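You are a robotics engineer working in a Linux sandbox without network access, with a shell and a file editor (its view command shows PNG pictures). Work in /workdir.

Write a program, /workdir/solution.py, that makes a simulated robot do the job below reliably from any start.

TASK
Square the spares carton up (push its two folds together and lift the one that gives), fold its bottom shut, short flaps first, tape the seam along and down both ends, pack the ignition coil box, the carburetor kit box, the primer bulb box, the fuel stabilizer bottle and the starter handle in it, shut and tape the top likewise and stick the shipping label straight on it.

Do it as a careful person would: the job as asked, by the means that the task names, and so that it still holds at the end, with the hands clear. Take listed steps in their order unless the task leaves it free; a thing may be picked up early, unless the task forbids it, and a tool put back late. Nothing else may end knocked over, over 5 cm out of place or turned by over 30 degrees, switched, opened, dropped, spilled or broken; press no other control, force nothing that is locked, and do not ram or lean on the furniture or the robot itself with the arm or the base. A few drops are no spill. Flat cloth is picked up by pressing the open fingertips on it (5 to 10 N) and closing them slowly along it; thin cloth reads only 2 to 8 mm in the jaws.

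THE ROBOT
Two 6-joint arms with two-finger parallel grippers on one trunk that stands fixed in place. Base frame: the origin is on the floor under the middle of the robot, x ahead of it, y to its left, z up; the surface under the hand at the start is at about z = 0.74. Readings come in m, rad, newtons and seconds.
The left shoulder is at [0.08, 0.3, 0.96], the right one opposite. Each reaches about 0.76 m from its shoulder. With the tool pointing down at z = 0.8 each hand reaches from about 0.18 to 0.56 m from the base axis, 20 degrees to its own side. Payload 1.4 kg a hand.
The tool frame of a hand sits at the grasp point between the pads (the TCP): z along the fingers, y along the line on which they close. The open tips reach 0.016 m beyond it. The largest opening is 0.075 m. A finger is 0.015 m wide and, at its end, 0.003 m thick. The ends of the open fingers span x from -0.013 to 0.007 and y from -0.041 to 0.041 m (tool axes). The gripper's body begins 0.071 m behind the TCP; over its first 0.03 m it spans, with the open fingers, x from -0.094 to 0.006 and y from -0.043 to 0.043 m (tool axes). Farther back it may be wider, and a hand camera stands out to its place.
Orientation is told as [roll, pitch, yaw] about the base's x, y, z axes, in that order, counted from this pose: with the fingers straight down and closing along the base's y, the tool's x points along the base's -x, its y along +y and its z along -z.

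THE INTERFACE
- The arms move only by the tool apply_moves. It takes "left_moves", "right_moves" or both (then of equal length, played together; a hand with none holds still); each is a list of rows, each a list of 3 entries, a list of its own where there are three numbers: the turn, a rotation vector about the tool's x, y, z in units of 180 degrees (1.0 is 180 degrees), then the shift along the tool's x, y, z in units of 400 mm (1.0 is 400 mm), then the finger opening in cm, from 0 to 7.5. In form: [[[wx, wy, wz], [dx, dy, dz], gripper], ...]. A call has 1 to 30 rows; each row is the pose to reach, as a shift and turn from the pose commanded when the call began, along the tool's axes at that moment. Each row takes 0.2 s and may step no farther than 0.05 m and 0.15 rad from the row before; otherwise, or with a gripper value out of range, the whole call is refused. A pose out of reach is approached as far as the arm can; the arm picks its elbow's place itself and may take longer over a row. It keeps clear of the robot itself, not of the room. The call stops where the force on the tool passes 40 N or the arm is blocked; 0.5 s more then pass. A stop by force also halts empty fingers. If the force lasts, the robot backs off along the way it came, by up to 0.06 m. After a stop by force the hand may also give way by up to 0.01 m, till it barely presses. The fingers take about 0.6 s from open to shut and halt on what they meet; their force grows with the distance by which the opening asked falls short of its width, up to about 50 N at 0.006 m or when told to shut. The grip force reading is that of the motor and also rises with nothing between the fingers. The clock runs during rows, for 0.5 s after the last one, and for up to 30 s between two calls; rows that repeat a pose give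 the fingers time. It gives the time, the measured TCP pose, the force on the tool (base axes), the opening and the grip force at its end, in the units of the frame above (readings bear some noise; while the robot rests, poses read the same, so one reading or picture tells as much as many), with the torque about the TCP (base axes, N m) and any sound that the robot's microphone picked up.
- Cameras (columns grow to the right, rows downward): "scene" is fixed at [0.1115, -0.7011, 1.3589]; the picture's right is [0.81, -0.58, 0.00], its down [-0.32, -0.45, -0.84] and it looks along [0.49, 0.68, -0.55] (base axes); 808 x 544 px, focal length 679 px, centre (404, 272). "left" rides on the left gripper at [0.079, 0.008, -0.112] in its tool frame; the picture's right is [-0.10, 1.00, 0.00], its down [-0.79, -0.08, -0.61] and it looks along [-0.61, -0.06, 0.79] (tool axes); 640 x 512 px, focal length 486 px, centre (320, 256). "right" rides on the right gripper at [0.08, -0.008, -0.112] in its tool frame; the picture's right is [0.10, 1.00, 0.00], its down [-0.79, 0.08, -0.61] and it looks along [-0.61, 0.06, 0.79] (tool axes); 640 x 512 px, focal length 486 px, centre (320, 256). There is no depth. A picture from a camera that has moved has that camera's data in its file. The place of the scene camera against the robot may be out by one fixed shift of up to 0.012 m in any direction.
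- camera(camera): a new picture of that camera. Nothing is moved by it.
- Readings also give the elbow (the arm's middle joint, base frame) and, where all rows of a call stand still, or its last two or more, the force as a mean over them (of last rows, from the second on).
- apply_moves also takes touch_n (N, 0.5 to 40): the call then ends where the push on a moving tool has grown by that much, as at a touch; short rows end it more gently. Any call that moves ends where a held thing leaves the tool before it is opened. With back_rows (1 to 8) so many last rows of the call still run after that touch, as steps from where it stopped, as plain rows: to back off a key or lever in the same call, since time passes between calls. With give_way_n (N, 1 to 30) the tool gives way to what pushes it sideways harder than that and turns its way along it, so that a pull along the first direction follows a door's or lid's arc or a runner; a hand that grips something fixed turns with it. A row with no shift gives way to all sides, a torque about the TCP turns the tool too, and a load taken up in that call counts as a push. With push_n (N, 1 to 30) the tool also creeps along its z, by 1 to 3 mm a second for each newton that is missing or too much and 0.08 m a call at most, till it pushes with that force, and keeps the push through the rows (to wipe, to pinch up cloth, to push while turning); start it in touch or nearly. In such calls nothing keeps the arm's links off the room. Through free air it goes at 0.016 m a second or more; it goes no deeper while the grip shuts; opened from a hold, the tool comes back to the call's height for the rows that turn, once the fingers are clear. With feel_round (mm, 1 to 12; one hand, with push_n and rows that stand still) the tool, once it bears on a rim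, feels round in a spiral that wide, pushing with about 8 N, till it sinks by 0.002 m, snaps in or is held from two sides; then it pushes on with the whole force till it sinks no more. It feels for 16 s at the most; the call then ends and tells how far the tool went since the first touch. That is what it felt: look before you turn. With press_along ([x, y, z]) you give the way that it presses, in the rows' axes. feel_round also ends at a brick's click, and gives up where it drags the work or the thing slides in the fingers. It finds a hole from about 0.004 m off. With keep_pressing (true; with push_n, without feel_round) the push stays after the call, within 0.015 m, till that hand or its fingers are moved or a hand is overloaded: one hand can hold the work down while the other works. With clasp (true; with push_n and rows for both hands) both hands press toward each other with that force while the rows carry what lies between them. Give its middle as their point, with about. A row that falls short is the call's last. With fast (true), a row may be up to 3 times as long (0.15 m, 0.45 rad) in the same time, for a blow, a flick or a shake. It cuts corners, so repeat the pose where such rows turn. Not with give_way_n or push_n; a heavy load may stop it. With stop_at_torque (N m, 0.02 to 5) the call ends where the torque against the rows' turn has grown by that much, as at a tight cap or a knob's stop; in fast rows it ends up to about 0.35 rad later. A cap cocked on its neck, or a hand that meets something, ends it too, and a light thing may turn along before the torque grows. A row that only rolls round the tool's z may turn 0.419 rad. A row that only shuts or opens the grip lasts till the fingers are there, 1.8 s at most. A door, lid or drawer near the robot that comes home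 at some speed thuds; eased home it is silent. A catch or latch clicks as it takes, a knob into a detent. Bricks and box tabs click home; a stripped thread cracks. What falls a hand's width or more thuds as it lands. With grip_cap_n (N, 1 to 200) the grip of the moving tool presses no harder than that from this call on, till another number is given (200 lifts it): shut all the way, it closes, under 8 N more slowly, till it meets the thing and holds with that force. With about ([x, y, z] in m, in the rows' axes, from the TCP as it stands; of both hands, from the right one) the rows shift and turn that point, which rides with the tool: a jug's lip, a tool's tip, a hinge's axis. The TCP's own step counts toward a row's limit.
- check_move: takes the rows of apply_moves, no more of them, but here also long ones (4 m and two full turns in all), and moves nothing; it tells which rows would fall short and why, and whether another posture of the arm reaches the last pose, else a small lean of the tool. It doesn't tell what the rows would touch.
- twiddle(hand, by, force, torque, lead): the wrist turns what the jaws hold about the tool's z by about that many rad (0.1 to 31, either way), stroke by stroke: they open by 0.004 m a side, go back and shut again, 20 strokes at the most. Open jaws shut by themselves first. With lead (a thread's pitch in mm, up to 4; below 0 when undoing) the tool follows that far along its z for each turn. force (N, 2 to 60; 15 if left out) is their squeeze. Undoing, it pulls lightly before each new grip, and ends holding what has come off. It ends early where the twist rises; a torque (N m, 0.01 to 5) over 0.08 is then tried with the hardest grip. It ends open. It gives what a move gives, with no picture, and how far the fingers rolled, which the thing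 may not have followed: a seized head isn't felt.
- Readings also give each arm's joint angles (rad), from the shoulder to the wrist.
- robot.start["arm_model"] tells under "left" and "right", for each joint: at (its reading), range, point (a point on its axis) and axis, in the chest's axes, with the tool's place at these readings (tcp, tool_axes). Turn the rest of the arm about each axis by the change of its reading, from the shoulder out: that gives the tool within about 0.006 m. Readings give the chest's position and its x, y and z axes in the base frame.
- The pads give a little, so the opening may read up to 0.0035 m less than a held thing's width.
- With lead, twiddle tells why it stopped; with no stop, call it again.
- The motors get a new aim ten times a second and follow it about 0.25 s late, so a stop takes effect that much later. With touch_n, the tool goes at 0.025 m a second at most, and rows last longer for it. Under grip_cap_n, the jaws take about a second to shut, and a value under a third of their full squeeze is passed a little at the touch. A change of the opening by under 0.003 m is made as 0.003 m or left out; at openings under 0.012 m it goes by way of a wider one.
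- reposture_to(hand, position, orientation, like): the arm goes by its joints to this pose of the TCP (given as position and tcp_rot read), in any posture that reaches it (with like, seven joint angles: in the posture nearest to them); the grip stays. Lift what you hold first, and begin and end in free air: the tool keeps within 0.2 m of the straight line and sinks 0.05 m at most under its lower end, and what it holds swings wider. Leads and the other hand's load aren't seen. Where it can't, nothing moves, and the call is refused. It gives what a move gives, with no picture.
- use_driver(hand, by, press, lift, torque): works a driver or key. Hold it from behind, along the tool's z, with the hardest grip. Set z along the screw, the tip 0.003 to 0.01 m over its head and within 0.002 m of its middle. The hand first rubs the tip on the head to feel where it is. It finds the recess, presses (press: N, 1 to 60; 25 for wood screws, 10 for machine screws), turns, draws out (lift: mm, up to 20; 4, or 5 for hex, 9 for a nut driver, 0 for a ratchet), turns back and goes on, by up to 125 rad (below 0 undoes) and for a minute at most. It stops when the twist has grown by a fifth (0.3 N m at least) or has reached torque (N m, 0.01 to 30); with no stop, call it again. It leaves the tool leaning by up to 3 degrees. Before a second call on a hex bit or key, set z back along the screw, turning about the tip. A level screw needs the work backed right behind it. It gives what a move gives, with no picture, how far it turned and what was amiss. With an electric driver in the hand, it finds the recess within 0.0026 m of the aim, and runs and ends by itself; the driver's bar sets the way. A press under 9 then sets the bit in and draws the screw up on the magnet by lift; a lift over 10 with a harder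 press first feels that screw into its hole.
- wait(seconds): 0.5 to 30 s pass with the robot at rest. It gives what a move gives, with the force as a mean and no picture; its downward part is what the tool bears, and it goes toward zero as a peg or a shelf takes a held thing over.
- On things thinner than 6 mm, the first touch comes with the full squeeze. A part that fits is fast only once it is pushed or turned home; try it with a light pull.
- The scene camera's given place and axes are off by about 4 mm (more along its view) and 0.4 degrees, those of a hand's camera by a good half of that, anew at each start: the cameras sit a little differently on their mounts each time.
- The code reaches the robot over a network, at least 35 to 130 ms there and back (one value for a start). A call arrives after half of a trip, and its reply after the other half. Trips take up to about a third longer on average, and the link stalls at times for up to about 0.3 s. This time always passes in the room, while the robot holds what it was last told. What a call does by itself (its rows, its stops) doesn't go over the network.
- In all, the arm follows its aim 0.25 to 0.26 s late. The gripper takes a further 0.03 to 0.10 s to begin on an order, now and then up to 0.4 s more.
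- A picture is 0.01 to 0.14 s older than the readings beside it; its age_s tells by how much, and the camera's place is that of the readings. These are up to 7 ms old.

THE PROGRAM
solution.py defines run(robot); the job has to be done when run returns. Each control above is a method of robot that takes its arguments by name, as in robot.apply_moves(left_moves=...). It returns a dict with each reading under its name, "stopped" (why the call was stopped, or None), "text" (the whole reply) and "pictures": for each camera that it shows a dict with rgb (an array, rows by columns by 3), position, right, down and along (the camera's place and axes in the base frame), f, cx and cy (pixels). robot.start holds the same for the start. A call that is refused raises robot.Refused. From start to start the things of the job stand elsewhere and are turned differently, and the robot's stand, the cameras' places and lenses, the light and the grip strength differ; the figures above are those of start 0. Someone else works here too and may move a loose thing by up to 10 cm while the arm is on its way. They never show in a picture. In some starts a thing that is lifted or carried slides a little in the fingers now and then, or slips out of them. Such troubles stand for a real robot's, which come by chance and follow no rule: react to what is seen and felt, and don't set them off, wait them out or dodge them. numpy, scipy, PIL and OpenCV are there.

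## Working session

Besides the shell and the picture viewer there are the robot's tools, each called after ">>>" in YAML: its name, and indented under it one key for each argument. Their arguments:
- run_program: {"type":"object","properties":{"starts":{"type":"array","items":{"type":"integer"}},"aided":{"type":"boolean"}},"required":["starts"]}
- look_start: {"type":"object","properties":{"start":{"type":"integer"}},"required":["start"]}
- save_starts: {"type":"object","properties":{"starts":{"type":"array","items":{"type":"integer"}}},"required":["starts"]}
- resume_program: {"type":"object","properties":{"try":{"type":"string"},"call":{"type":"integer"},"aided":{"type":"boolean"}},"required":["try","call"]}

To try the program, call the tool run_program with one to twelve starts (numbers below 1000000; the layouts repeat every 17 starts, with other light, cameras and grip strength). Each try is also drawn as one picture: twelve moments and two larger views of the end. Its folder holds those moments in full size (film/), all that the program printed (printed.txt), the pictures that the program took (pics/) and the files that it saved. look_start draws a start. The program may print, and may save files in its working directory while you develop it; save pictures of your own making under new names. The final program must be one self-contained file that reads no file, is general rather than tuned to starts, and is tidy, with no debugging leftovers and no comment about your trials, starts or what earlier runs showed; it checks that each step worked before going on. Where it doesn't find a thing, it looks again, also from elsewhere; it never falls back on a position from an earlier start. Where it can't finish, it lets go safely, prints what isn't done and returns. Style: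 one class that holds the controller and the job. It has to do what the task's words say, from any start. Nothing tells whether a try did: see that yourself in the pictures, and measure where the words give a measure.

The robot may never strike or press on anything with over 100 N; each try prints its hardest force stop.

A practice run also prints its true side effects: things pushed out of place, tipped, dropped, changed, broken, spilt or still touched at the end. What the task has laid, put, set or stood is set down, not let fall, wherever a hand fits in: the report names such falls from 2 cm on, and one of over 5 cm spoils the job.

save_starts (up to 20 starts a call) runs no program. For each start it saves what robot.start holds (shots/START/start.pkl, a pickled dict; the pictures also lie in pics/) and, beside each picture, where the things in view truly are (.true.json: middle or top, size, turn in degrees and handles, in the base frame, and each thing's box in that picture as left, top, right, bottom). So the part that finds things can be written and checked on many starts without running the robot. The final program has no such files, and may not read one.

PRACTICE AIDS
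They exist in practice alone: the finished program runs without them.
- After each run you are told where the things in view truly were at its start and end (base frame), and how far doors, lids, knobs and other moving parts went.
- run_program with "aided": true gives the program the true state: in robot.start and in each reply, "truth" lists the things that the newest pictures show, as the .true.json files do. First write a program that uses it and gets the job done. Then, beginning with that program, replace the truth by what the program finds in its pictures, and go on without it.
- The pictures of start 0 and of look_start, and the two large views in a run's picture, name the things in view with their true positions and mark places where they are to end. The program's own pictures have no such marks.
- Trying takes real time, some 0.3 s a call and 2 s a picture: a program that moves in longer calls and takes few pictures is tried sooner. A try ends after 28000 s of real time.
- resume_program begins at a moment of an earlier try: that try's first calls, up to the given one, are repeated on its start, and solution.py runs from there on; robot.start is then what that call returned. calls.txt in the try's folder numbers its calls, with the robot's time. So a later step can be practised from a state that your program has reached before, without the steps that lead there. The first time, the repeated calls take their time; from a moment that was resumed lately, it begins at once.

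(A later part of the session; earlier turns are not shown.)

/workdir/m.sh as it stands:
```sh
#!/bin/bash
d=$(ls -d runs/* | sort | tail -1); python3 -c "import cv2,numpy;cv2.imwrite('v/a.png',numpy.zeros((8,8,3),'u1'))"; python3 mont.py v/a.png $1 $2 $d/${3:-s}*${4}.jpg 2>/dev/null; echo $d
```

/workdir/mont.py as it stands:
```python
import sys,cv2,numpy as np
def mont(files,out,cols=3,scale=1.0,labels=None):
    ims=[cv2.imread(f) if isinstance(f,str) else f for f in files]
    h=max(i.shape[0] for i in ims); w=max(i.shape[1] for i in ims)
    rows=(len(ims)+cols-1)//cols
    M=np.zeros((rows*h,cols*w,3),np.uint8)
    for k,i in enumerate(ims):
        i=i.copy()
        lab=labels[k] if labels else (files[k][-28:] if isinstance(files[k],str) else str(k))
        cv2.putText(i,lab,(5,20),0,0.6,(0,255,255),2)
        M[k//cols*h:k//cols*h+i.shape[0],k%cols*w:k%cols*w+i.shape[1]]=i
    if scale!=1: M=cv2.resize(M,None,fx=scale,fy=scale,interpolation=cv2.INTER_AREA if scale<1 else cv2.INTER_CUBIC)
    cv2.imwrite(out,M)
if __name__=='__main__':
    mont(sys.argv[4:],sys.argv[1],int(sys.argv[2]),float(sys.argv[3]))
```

>>> resume_program:
  try: "017_start3"
  call: 121
  aided: true

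```text
start 3: the program ran to its end; ended at 189 s after 34 calls; force stops 0; side effects: none; picture: runs/024_start3/film.png
truly, at the start (base frame, m): spares carton middle [0.357, 0.124, 0.742], turned -76.0 degrees; ignition coil box middle [0.568, 0.298, 0.758], turned -24.0 degrees; spares carton inside top [0.316, 0.114, 0.818], turned -76.0 degrees; carburetor kit box middle [0.275, 0.443, 0.752], turned 23.0 degrees; primer bulb box middle [0.443, 0.494, 0.756], turned -74.0 degrees; fuel stabilizer bottle middle [0.397, 0.355, 0.753], turned -61.0 degrees; starter handle middle [0.289, 0.322, 0.75], turned -93.0 degrees; shipping label middle [0.549, -0.338, 0.815], turned -63.0 degrees; spares carton back bottom flap middle [0.308, -0.042, 0.751], turned to 0.0 degrees (shut 90.0, open 0.0); spares carton right bottom flap middle [0.319, -0.071, 0.744], turned to -0.0 degrees (shut 90.0, open 0.0); spares carton front bottom flap middle [0.273, 0.103, 0.742], turned to 0.0 degrees (shut 90.0, open 0.0); spares carton back wall middle [0.392, -0.022, 0.751], turned to 178.0 degrees (shut 90.0, open 0.0); spares carton left bottom flap middle [0.27, 0.134, 0.748], turned to 0.0 degrees (shut 90.0, open 0.0); spares carton right wall middle [0.399, -0.052, 0.744], turned to 2.0 degrees (shut 90.0, open 0.0); spares carton left wall middle [0.35, 0.153, 0.748], turned to 2.0 degrees (shut 90.0, open 0.0); spares carton back top flap middle [0.476, -0.002, 0.751], turned to 0.0 degrees (shut 90.0, open 0.0)
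truly, at the end (base frame, m): spares carton middle [0.348, -0.131, 0.864], turned -30.0 degrees; ignition coil box middle [0.568, 0.298, 0.758], turned -24.0 degrees; primer bulb box middle [0.443, 0.494, 0.756], turned -74.0 degrees; shipping label middle [0.549, -0.338, 0.815], turned -63.0 degrees; spares carton back bottom flap middle [0.428, -0.004, 0.95], turned to 6.1 degrees (shut 90.0, open 0.0); spares carton front bottom flap middle [0.363, -0.105, 0.936], turned to 51.3 degrees (shut 90.0, open 0.0); spares carton left bottom flap middle [0.328, -0.033, 0.908], turned to 90.9 degrees (shut 90.0, open 0.0); spares carton right bottom flap middle [0.449, -0.098, 0.906], turned to 93.5 degrees (shut 90.0, open 0.0); spares carton back wall middle [0.43, -0.001, 0.864], turned to 92.6 degrees (shut 90.0, open 0.0); spares carton left wall middle [0.296, -0.013, 0.864], turned to 87.4 degrees (shut 90.0, open 0.0); spares carton right wall middle [0.482, -0.119, 0.864], turned to 87.4 degrees (shut 90.0, open 0.0); spares carton back top flap middle [0.43, 0.0, 0.778], turned to -1.5 degrees (shut 90.0, open 0.0); spares carton front top flap middle [0.349, -0.13, 0.778], turned to 1.5 degrees (shut 90.0, open 0.0); spares carton left top flap middle [0.297, -0.013, 0.782], turned to 1.2 degrees (shut 90.0, open 0.0); spares carton right top flap middle [0.482, -0.119, 0.782], turned to -0.0 degrees (shut 90.0, open 0.0); red tape gun middle [0.403, -0.347, 0.769], turned 92.0 degrees
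truly, parts that move: spares carton back bottom flap turns from 90 (shut) to 0 (open) degrees: 0 at the start, 0 to 18.1 on the way, 6.1 at the end; spares carton right bottom flap turns from 90 (shut) to 0 (open) degrees: -0 at the start, -0 to 93.8 on the way, 93.5 at the end; spares carton front bottom flap turns from 90 (shut) to 0 (open) degrees: 0 at the start, 0 to 90.3 on the way, 51.3 at the end; spares carton back wall turns from 90 (shut) to 0 (open) degrees: 178 at the start, 92.2 to 178 on the way, 92.6 at the end; spares carton left bottom flap turns from 90 (shut) to 0 (open) degrees: 0 at the start, 0 to 91.1 on the way, 90.9 at the end; spares carton right wall turns from 90 (shut) to 0 (open) degrees: 2 at the start, 2 to 87.8 on the way, 87.4 at the end; spares carton left wall turns from 90 (shut) to 0 (open) degrees: 2 at the start, 2 to 87.8 on the way, 87.4 at the end; spares carton back top flap turns from 90 (shut) to 0 (open) degrees: 0 at the start, -7.3 to 1.2 on the way, -1.5 at the end
```

```bash
cd /workdir && d=$(./m.sh 4 0.55 's1[3-9]') && cut -c1-170 $d/log.txt
```

```text
at [0.357 0.037 0.864] x -89.9 z [-0. -0. -1.] skew 88 bot [0 93 0 91] top [0 0 0 1]
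== begin #122 at [0.357 0.037 0.864] x -89.9 z [ 0. -0. -1.] skew 88 bot [0 93 0 91] top [? 0 ? 1]
worth 0.6546606506116873 2.357426404953003
  #127 t=156.4 l pt [0.301 0.048 0.871] e [-1.7 -0.3 -2.8] deg [ 0.2  0.5 -0.2] F [2.1, -0.8, -0.8] w 0.0
  #127 t=156.4 r pt [ 0.539 -0.09   0.875] e [ 1.6 -2.2  1.1] deg [-0.6 -0.6  0.1] F [-3.8, 0.0, 0.5] w 0.0
== moved #128 at [ 0.415 -0.018  0.864] x -28.6 z [ 0.  0. -1.] skew 87 bot [0 93 ? 91] top [? 0 ? 1]
fold (0, {'left': np.int64(8332), 'right': np.int64(7732)}) 1.2848023541488893
  #131 t=168.1 l pt [0.457 0.047 0.961] e [-2.7 -2.  -8.7] deg [ 0.4  1.2 -0.1] F [-0.3, 1.9, 0.0] w 0.0
  #131 t=168.1 r pt [ 0.375 -0.087  0.895] e [-1.1  2.4 -0.6] deg [-0.   0.2  0.3] F [-2.0, -2.6, -1.1] w 0.0
== a #132 at [ 0.415 -0.018  0.864] x -28.5 z [-0.  0. -1.] skew 87 bot [0 93 3 91] top [0 ? ? 1]
  #133 t=169.6 l pt [0.455 0.042 0.955] e [  4.8  10.9 -13. ] deg [2.4 0.1 0.9] F [1.7, 5.5, 2.5] w 0.0
  #133 t=169.6 r pt [ 0.375 -0.087  0.895] e [-1.2  2.3 -0.8] deg [-0.   0.2  0.2] F [-2.7, -4.7, 0.6] w 0.0
== a #134 at [ 0.415 -0.018  0.864] x -28.4 z [ 0.  0. -1.] skew 87 bot [0 93 10 91] top [0 ? 1 ?]
  #135 t=171.0 l pt [0.454 0.037 0.949] e [13.4 22.  -9.7] deg [ 4.1 -1.7  2.3] F [6.4, 8.7, 6.5] w 0.0
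  #135 t=171.0 r pt [ 0.375 -0.088  0.895] e [-0.9  1.9 -0.7] deg [-0.1  0.2  0.1] F [-5.2, -6.1, 2.2] w 0.0
== a #136 at [ 0.415 -0.018  0.864] x -28.5 z [ 0.  0. -1.] skew 87 bot [0 93 18 91] top [0 ? 1 ?]
  #137 t=172.4 l pt [0.461 0.032 0.926] e [ 26.2  29.3 -17.9] deg [ 5.8 -4.4  3.3] F [2.7, 7.3, 3.1] w 0.0
  #137 t=172.4 r pt [ 0.373 -0.096  0.888] e [-3.6 -6.4 -7.9] deg [-1.9  1.7 -1.1] F [-2.7, -5.4, 2.4] w 0.0
== a #138 at [ 0.412 -0.028  0.864] x -30.3 z [ 0.  0. -1.] skew 87 bot [0 93 10 91] top [4 ? -1 ?]
  #139 t=173.7 l pt [0.461 0.029 0.915] e [31.3 34.4 -1.9] deg [ 5.4 -5.2  4.6] F [2.0, 8.6, 10.6] w 0.0
  #139 t=173.7 r pt [ 0.373 -0.099  0.887] e [-3.2 -9.9 -9.4] deg [-2.2  2.2 -2.1] F [-3.8, -5.3, 2.7] w 0.0
== a #140 at [ 0.411 -0.031  0.864] x -30.2 z [ 0.  0. -1.] skew 87 bot [0 93 6 91] top [4 ? -2 ?]
  #142 t=177.1 l pt [0.452 0.014 0.916] e [21.7 19.  -1.4] deg [ 3.5 -4.3  2.7] F [1.9, 6.5, 11.3] w 0.0
  #142 t=177.1 r pt [ 0.369 -0.102  0.956] e [ -7.3 -12.8 -14.5] deg [-2.9  3.  -2.1] F [-3.5, -6.0, 1.8] w 0.0
== b #143 at [ 0.399 -0.046  0.864] x -32.1 z [-0. -0. -1.] skew 87 bot [15 93 6 90] top [1 ? -7 ?]
  #144 t=178.6 l pt [0.452 0.014 0.916] e [22.3 19.8 -1.4] deg [ 3.5 -4.3  2.8] F [1.4, 7.7, 13.2] w 0.0
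  #144 t=178.6 r pt [ 0.374 -0.09   0.942] e [-12.6 -19.2 -25.2] deg [-4.1  5.  -2.4] F [-4.7, -8.2, 2.2] w 0.0
== b #145 at [ 0.399 -0.045  0.864] x -32.3 z [-0. -0. -1.] skew 87 bot [35 93 6 90] top [0 ? -6 1]
  #146 t=180.0 l pt [0.452 0.014 0.916] e [22.3 19.8 -1.4] deg [ 3.5 -4.3  2.8] F [1.4, 7.6, 13.1] w 0.0
  #146 t=180.0 r pt [ 0.381 -0.079  0.93 ] e [-14.4 -24.6 -27.8] deg [-5.4  5.4 -2.8] F [-4.7, -7.6, 3.8] w 0.0
== b #147 at [ 0.399 -0.045  0.864] x -32.2 z [ 0. -0. -1.] skew 87 bot [61 93 6 90] top [0 ? -6 1]
  #148 t=181.0 l pt [0.453 0.015 0.916] e [22.9 20.6 -1.4] deg [ 3.5 -4.3  2.9] F [1.0, 4.4, 11.9] w 0.0
  #148 t=181.0 r pt [ 0.391 -0.06   0.922] e [-10.2 -17.5 -21.4] deg [-4.   4.  -2.4] F [-2.4, -2.7, 4.1] w 0.0
== b #149 at [ 0.4   -0.045  0.864] x -32.2 z [ 0. -0. -1.] skew 87 bot [80 93 6 90] top [0 ? -6 1]
  #150 t=182.3 l pt [0.453 0.015 0.916] e [22.9 20.6 -1.4] deg [ 3.5 -4.3  2.9] F [1.3, 6.0, 11.4] w 0.0
  #150 t=182.3 r pt [ 0.402 -0.046  0.911] e [ -3.9 -11.2  -5. ] deg [-1.9  1.5 -1.9] F [-2.6, -3.8, 8.5] w 0.0
== b #151 at [ 0.4   -0.045  0.864] x -32.1 z [ 0. -0. -1.] skew 87 bot [90 93 6 90] top [0 ? -6 ?]
70.53148865699768
  #153 t=188.7 l pt [0.446 0.025 0.971] e [0.2 0.5 2.6] deg [ 0.1 -0.7  0.2] F [-3.2, 0.5, -1.8] w 0.0
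  #153 t=188.7 r pt [ 0.39  -0.066  0.962] e [-0.1 -2.  -5. ] deg [-0.4  0.4  0. ] F [-0.2, 0.2, -1.1] w 0.0
== long #155 at [ 0.386 -0.064  0.864] x -29.6 z [-0.  0. -1.] skew 87 bot [51 93 6 90] top [1 ? -1 1]
```

View /workdir/v/a.png

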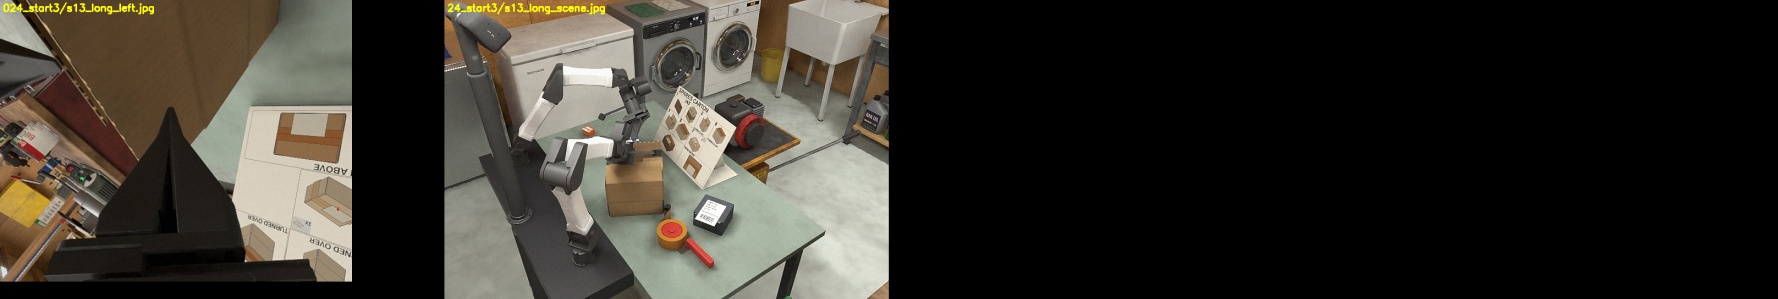

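```bash
cd /workdir; ls; ls src runs; wc -l src/*.py
```

```text
__pycache__
b.sh
b2.sh
e1.py
e10.py
e11.py
e12.py
e12b.py
e2.py
e3.py
e4.py
e5.py
e6.py
e7.py
e8.py
e9.py
f12.py
fake.py
geo.py
kin.py
lib.py
m.sh
mont.py
pics
runs
shots
solution.py
src
start0
t1.py
t2.py
t3.py
t3b.py
t4.py
t5.py
t6.py
tmp
v
vis.py
runs:
002_start3
003_start0
004_start3
005_start14
006_start14
006_start3
007_start3
008_start3
009_start3
010_start3
011_start3
012_start3
013_start3
014_start3
015_start3
016_start3
017_start3
018_start3
019_start3
020_start3
021_start3
022_start3
023_start3
024_start3

src:
a_geo.py
b_things.py
d_move.py
f_job.py
g_tape.py
z_dev.py
  208 src/a_geo.py
   84 src/b_things.py
  260 src/d_move.py
  126 src/f_job.py
   48 src/g_tape.py
   81 src/z_dev.py
  807 total
```

```bash
cd /workdir; cat src/a_geo.py src/b_things.py
```

```text
"""Squares a flat carton up, shuts and tapes its bottom, packs it, shuts and tapes its top and labels it."""
from itertools import product
from types import SimpleNamespace

import cv2
import numpy as np
from scipy.optimize import least_squares
from scipy.spatial.transform import Rotation

HANDS = ("left", "right")
SIDE = {"left": 1, "right": -1}
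OTHER = {"left": "right", "right": "left"}
X, Y, UP = np.eye(3)
ZERO = np.zeros(3)
DOWN = np.diag([-1.0, 1.0, -1.0])
TABLE = 0.74

# The arms: which of the seven readings are real joints, how stiff they are (N m / rad), the lag that
# their friction leaves (rad) and how far they give beyond what their motors read (rad / N m).
JOINTS = [0, 1, 3, 4, 5, 6]
STIFFNESS = np.array([80.0, 80.0, 80.0, 10.0, 10.0, 10.0])
FRICTION = np.array([0.007, 0.007, 0.010, 0.009, 0.007, 0.009])
FLEX = np.radians([0.09, 0.09, 0.12, 0.3, 0.3, 0.3])
TIP = np.array([-0.003, 0.0, 0.016])


# ---------------------------------------------------------------- geometry

def vec(*values):
    return np.array(values, float)


def norm(v):
    return np.linalg.norm(v, axis=-1)


def unit(v):
    return v / (norm(v)[..., None] + 1e-12)


def sin(degrees):
    return np.sin(np.radians(degrees))


def cos(degrees):
    return np.cos(np.radians(degrees))


def wrap(degrees, period=360):
    return (degrees + period / 2) % period - period / 2


def heading(v):
    return np.degrees(np.arctan2(v[1], v[0]))


def level(degrees):
    """The level unit vector with this heading."""
    return vec(cos(degrees), sin(degrees), 0)


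def turn(rotvec):
    return Rotation.from_rotvec(rotvec).as_matrix()


def about(axis, degrees):
    return turn(np.radians(degrees) * axis)


def rotvec_of(R):
    return Rotation.from_matrix(R).as_rotvec()


def frame(z, x):
    """The axes with z as given and x as near to the given as can be."""
    z = unit(z)
    x = unit(x - z * (x @ z))
    return np.stack([x, np.cross(z, x), z], 1)


def box_distance(points, boxes):
    """Signed distances of points (..., 3) from boxes (centre, axes, half sizes): (..., boxes)."""
    centre, axes, half = (np.array(part) for part in zip(*boxes))
    local = points @ axes.transpose(1, 0, 2).reshape(3, -1) - np.einsum("bi,bij->bj", centre, axes).ravel()
    out = np.abs(local.reshape(*points.shape[:-1], -1, 3)) - half
    beyond = np.maximum(out, 0)
    return np.sqrt(np.einsum("...i,...i", beyond, beyond)) + np.minimum(out.max(-1), 0)


def moved(boxes, origin, axes):
    return [(origin + axes @ c, axes @ R, half) for c, R, half in boxes]


# ---------------------------------------------------------------- arms

def make_arm(model, chest, chest_axes):
    """An arm's geometry in the base frame, with its errors: joint offsets (6), base shift (3), camera mount (6)."""
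    axis = unit(np.array(model["axis"])[JOINTS] @ chest_axes)
    return SimpleNamespace(
        at=np.array(model["at"])[JOINTS], range=np.array(model["range"])[JOINTS],
        point=np.array(model["point"])[JOINTS] @ chest_axes + chest, axis=axis,
        skew=np.array([np.cross(np.eye(3), a) for a in axis]),
        tcp=np.array(model["tcp"]) @ chest_axes + chest,
        tool=Rotation.from_matrix((np.array(model["tool_axes"]) @ chest_axes).T).as_matrix(), error=np.zeros(15))


def forward(arm, q):
    """For joint angles (n, 6): the tool's places and axes, and a point on each joint's axis and its direction."""
    d = np.atleast_2d(q) - arm.at
    R, t = np.broadcast_to(np.eye(3), (len(d), 3, 3)), np.zeros((len(d), 3))
    points, axes = [], []
    for i, K in enumerate(arm.skew):
        points.append(R @ arm.point[i] + t)
        axes.append(R @ arm.axis[i])
        R = R @ (np.eye(3) + np.sin(d[:, i, None, None]) * K + (1 - np.cos(d[:, i, None, None])) * (K @ K))
        t = points[-1] - R @ arm.point[i]
    return R @ arm.tcp + t, R @ arm.tool, np.stack(points, 1), np.stack(axes, 1)


def inverse(arm, p, R):
    """Joint angles for tool poses (n, 3), (n, 3, 3) in closed form, and how far inside their ranges they lie."""
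    p, R = np.atleast_2d(p), R.reshape(-1, 3, 3)
    across, z0 = arm.axis[1], arm.tool[:, 2]
    out0 = np.cross(across, UP)

    def planar(v):
        return v @ out0 + 1j * v[2]

    wrist0 = arm.point[5] + arm.axis[5] * ((arm.point[4] - arm.point[5]) @ arm.axis[5])
    upper, fore = planar(arm.point[2] - arm.point[1]), planar(arm.point[3] - arm.point[2])
    wrist = p + R @ (arm.tool.T @ (wrist0 - arm.tcp)) - arm.point[0]
    swing = np.arctan2(wrist[:, 1], wrist[:, 0])
    out = np.stack([np.cos(swing), np.sin(swing), 0 * swing], 1)
    z = R[:, :, 2]
    pitch = -np.angle(((z * out).sum(1) + 1j * z[:, 2]) / planar(z0))
    span = ((wrist * out).sum(1) + 1j * wrist[:, 2] - planar(wrist0 - arm.point[3]) * np.exp(-1j * pitch)
            - planar(arm.point[1] - arm.point[0]))
    stretch = (abs(span) ** 2 - abs(upper) ** 2 - abs(fore) ** 2) / (2 * abs(upper) * abs(fore))
    elbow = np.arccos(np.clip(stretch, -1, 1)) + np.angle(fore / upper)
    shoulder = -np.angle(span / (upper + fore * np.exp(-1j * elbow)))
    yaw = np.arcsin(np.clip((z * np.cross(UP, out)).sum(1), -1, 1)) - np.arcsin(z0 @ across)
    link = planar(arm.axis[4]) * np.exp(-1j * pitch)
    link = out * link.real[:, None] + UP * link.imag[:, None]
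    roll = np.angle((arm.axis[4] @ (arm.tool[:, 0] + 1j * arm.tool[:, 1])) / (link * (R[:, :, 0] + 1j * R[:, :, 1])).sum(1))
    q = arm.at + np.stack([
        np.sign(arm.axis[0, 2]) * (swing - np.arctan2(out0[1], out0[0])), shoulder, elbow, pitch - shoulder - elbow,
        yaw * np.sign(np.cross(arm.axis[4], z0) @ across), roll * np.sign(arm.axis[5] @ z0)], 1)
    middle = arm.range.mean(1)
    q = (q - middle + np.pi) % (2 * np.pi) - np.pi + middle
    margin = np.minimum(q - arm.range[:, 0], arm.range[:, 1] - q).min(1)
    return q, np.minimum(margin, 3 * (0.99 - stretch))


def joint_torques(points, axes, at, force):
    """The torques about the joints of a force (n, 3) that acts at (n, 3)."""
    return (np.cross(axes, at[:, None] - points) * np.reshape(force, (-1, 1, 3))).sum(2)


def own_weight(arm, q):
    """The torques of the arm's own weight about its joints."""
    p, R, P, A = forward(arm, q)
    lumps = np.stack([(P[:, 1] + P[:, 2]) / 2, P[:, 2], (P[:, 2] + P[:, 3]) / 2, P[:, 3], P[:, 4], P[:, 5],
                      p + R @ vec(-0.04, 0, -0.08)], 1)
    mass = (vec(2, 2, 3, 3, 4, 5, 6) > np.arange(6)[:, None]) * vec(1, 0.4, 0.6, 0.4, 0.4, 0.4, 0.7)
    lever = mass @ lumps - mass.sum(1)[:, None] * P
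    return -9.81 * (A[..., 0] * lever[..., 1] - A[..., 1] * lever[..., 0])


def hand_balls(side, opening):
    """Balls (x, y, z, radius) in the tool's axes that fill the hand; the first four are the fingertips."""
    gap = opening / 200
    balls = [(x, s * (gap + 0.0015), 0.0135, 0.0025) for s in (-1, 1) for x in (-0.006, 0.0)]
    for z, back, radius in ((0.003, -0.011, 0.003), (-0.008, -0.016, 0.004), (-0.02, -0.03, 0.006),
                            (-0.034, -0.05, 0.008), (-0.048, -0.068, 0.01), (-0.062, -0.086, 0.011)):
        for x in np.linspace(back + radius, 0.006 - radius, int((0.006 - back) / (2.6 * radius)) + 1):
            balls += [(x, s * (gap + radius), z, radius) for s in (-1, 1)]
    balls += [(x, y, -0.086, 0.017) for x in (-0.079, -0.044, -0.009) for y in (-0.029, 0, 0.029)]
    balls += [(-0.044, 0, -0.115, 0.034), (-0.044, 0, -0.15, 0.034)]
    balls += [(0.01, side * 0.004, -0.125, 0.012), (0.035, side * 0.006, -0.125, 0.009),
              (0.058, side * 0.007, -0.124, 0.009), (0.087, side * 0.008, -0.123, 0.021)]
    return np.array(balls)


def arm_balls(arm, q, carried):
    """Centres (n, m, 3) and radii (m) of the balls that fill the hand with what it carries, and the arm."""
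    p, R, P, A = forward(arm, q)
    upper, fore = P[:, 2] - P[:, 1], P[:, 3] - P[:, 2]
    crank = 0.06 * unit(np.cross(fore, A[:, 1]))
    wrist = p + R @ vec(-0.044, 0, -0.167)
    links = [P[:, 1] + f * upper for f in (0.3, 0.55, 0.8, 1.0)]
    links += [P[:, 2] + f * fore + (1 - f) * crank for f in (0.2, 0.4, 0.6, 0.8, 1.0)]
    links += [(P[:, 3] + wrist) / 2, wrist + 0.055 * unit(P[:, 4] - wrist)]
    centres = np.concatenate([p[:, None] + carried[:, :3] @ R.transpose(0, 2, 1), np.stack(links, 1)], 1)
    return centres + arm.error[6:9], np.r_[carried[:, 3], 0.04, 0.04, 0.04, 0.048, 0.048, np.full(6, 0.038)]


def tool_turns(step=10, rolls=24):
    """Tool orientations spread evenly over all that point down or about level."""
    count = int(41253 / step ** 2)
    height = 1 - 2 * (np.arange(count) + 0.5) / count
    aims = [frame(level(137.508 * i) * np.sqrt(1 - h * h) + h * UP, X + 0.01 * Y) for i, h in enumerate(height) if h < 0.1]
    return (np.array(aims)[:, None] @ turn(np.outer(np.arange(rolls) * 2 * np.pi / rolls, UP))).reshape(-1, 3, 3)


def touching(point, normal, R):
    """The TCP's place at which the shut fingertips, turned as R (..., 3, 3), touch a face at this point."""
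    reach = 0.004 * np.abs(normal @ R[..., 0].T) + 0.003 * np.abs(normal @ R[..., 1].T)
    return point - R @ TIP + np.multiply.outer(reach, normal)


# ---------------------------------------------------------------- the things of the job

LENGTH, WIDTH, HEIGHT, CARD, FLAP = 0.21, 0.15, 0.096, 0.0035, 0.075
BOTTOM, TOP = 0, 1
LONG, SHORT = (0, 2), (1, 3)
FURNITURE = [(vec(0.5, 0, TABLE - 0.05), np.eye(3), vec(0.6, 0.9, 0.05)),
             (vec(0.05, 0, 0.8), np.eye(3), vec(0.125, 0.445, 0.065)),
             (vec(0.02, 0, 1.3), np.eye(3), vec(0.05, 0.05, 0.5))]

# The tape gun as it lies on its side: x from the handle to the roller, z up from the table.
ROLLER, ROLLER_RADIUS = vec(0.1425, -0.048, 0.031), 0.012
ROLL, HANDLE = vec(0.039, 0.008, 0.031), vec(-0.0875, -0.0185, 0.0285)
GUN_BOXES = [(HANDLE, np.eye(3), vec(0.066, 0.011, 0.017)), (ROLL, np.eye(3), vec(0.05, 0.05, 0.027)),
             (vec(0.115, -0.027, 0.028), about(UP, -40), vec(0.047, 0.017, 0.028))]
GUN_GRIP, GUN_GRIP_TURN = vec(-0.043, -0.0185, 0.024), about(Y, -18) @ np.diag([1.0, -1.0, -1.0])
GUN_WEIGHT, GUN_MIDDLE = 4.5, vec(0.022, -0.006, 0.028)


def make_carton(origin, axes, skew=90.0, flaps=None):
    """A carton: x along it, z to its top, the front wall at +y. Flaps: bottom and top of front, right, back, left."""
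    return SimpleNamespace(origin=origin, axes=axes, skew=skew, flaps=np.zeros((2, 4)) if flaps is None else flaps)


def altered(thing, **changes):
    return SimpleNamespace(**{**vars(thing), **changes})


def walls(carton):
    """For each wall: its middle, the direction along it, the direction into the carton and half its length."""
    rise = WIDTH * vec(cos(carton.skew), -sin(carton.skew), 0)
    a, b = vec(-LENGTH / 2, WIDTH / 2, 0), vec(LENGTH / 2, WIDTH / 2, 0)
    corners = carton.origin + np.array([a, b, b + rise, a + rise, a]) @ carton.axes.T
    along = unit(np.diff(corners, axis=0))
    inward = np.cross(along, carton.axes[:, 2])
    return (corners[:-1] + corners[1:]) / 2 - inward * CARD / 2, along, inward, vec(LENGTH, WIDTH, LENGTH, WIDTH) / 2


def flap_frame(carton, end, wall, angle):
    """A flap's hinge, the direction from there to its edge, and its outer face's normal."""
    middle, _, inward, _ = walls(carton)
    out = (2 * end - 1) * carton.axes[:, 2]
    hinge = middle[wall] + out * (HEIGHT / 2 - CARD * (wall % 2))
    return hinge, out * cos(angle) + inward[wall] * sin(angle), out * sin(angle) - inward[wall] * cos(angle)


def panels(carton):
    """The four walls, the four bottom flaps and the four top flaps as boxes."""
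    middle, along, inward, half = walls(carton)
    z, rim = carton.axes[:, 2], HEIGHT / 2 - CARD * (np.arange(4) % 2)
    boxes = [(middle[i], np.stack([along[i], z, inward[i]], 1), vec(half[i], rim[i], CARD / 2)) for i in range(4)]
    for end, i in product((BOTTOM, TOP), range(4)):
        out, c, s = (2 * end - 1) * z, cos(carton.flaps[end, i]), sin(carton.flaps[end, i])
        edge = out * c + inward[i] * s
        boxes.append((middle[i] + out * rim[i] + edge * FLAP / 2, np.stack([along[i], edge, out * s - inward[i] * c], 1),
                      vec(half[i] - 0.003, FLAP / 2, CARD / 2)))
    return boxes


def lowest(boxes):
    return min(c[2] - np.abs(R[2]) @ half for c, R, half in boxes)


def standing(carton, **changes):
    """The carton, changed, at the height at which it rests on the table."""
    carton = altered(carton, **changes)
    return altered(carton, origin=carton.origin + (TABLE - lowest(panels(carton))) * UP)


def gun_balls():
    """Balls that fill the gun, in the axes of the tool that holds it."""
    balls = [(*(HANDLE + x * X), 0.018) for x in (-0.05, -0.02, 0.01, 0.04)]
    balls += [(*(ROLL + 0.036 * level(a) + z * UP), 0.018) for a in range(0, 360, 45) for z in (-0.012, 0.012)]
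    balls += [(*(ROLLER + vec(x, y, z)), 0.012) for x, y in ((0, 0), (-0.022, 0.016), (-0.045, 0.025))
              for z in (-0.018, 0, 0.014)]
    balls = np.array(balls)
    return np.c_[(balls[:, :3] - GUN_GRIP) @ GUN_GRIP_TURN, balls[:, 3]]


def gun_pose(roller, travel, lean):
    """The tool pose that puts the roller here, rolling along travel, with the gun's nose leading by lean degrees."""
    axes = frame(np.cross(UP, travel), travel * sin(lean) - UP * cos(lean))
    return roller + axes @ (GUN_GRIP - ROLLER), axes @ GUN_GRIP_TURN
```

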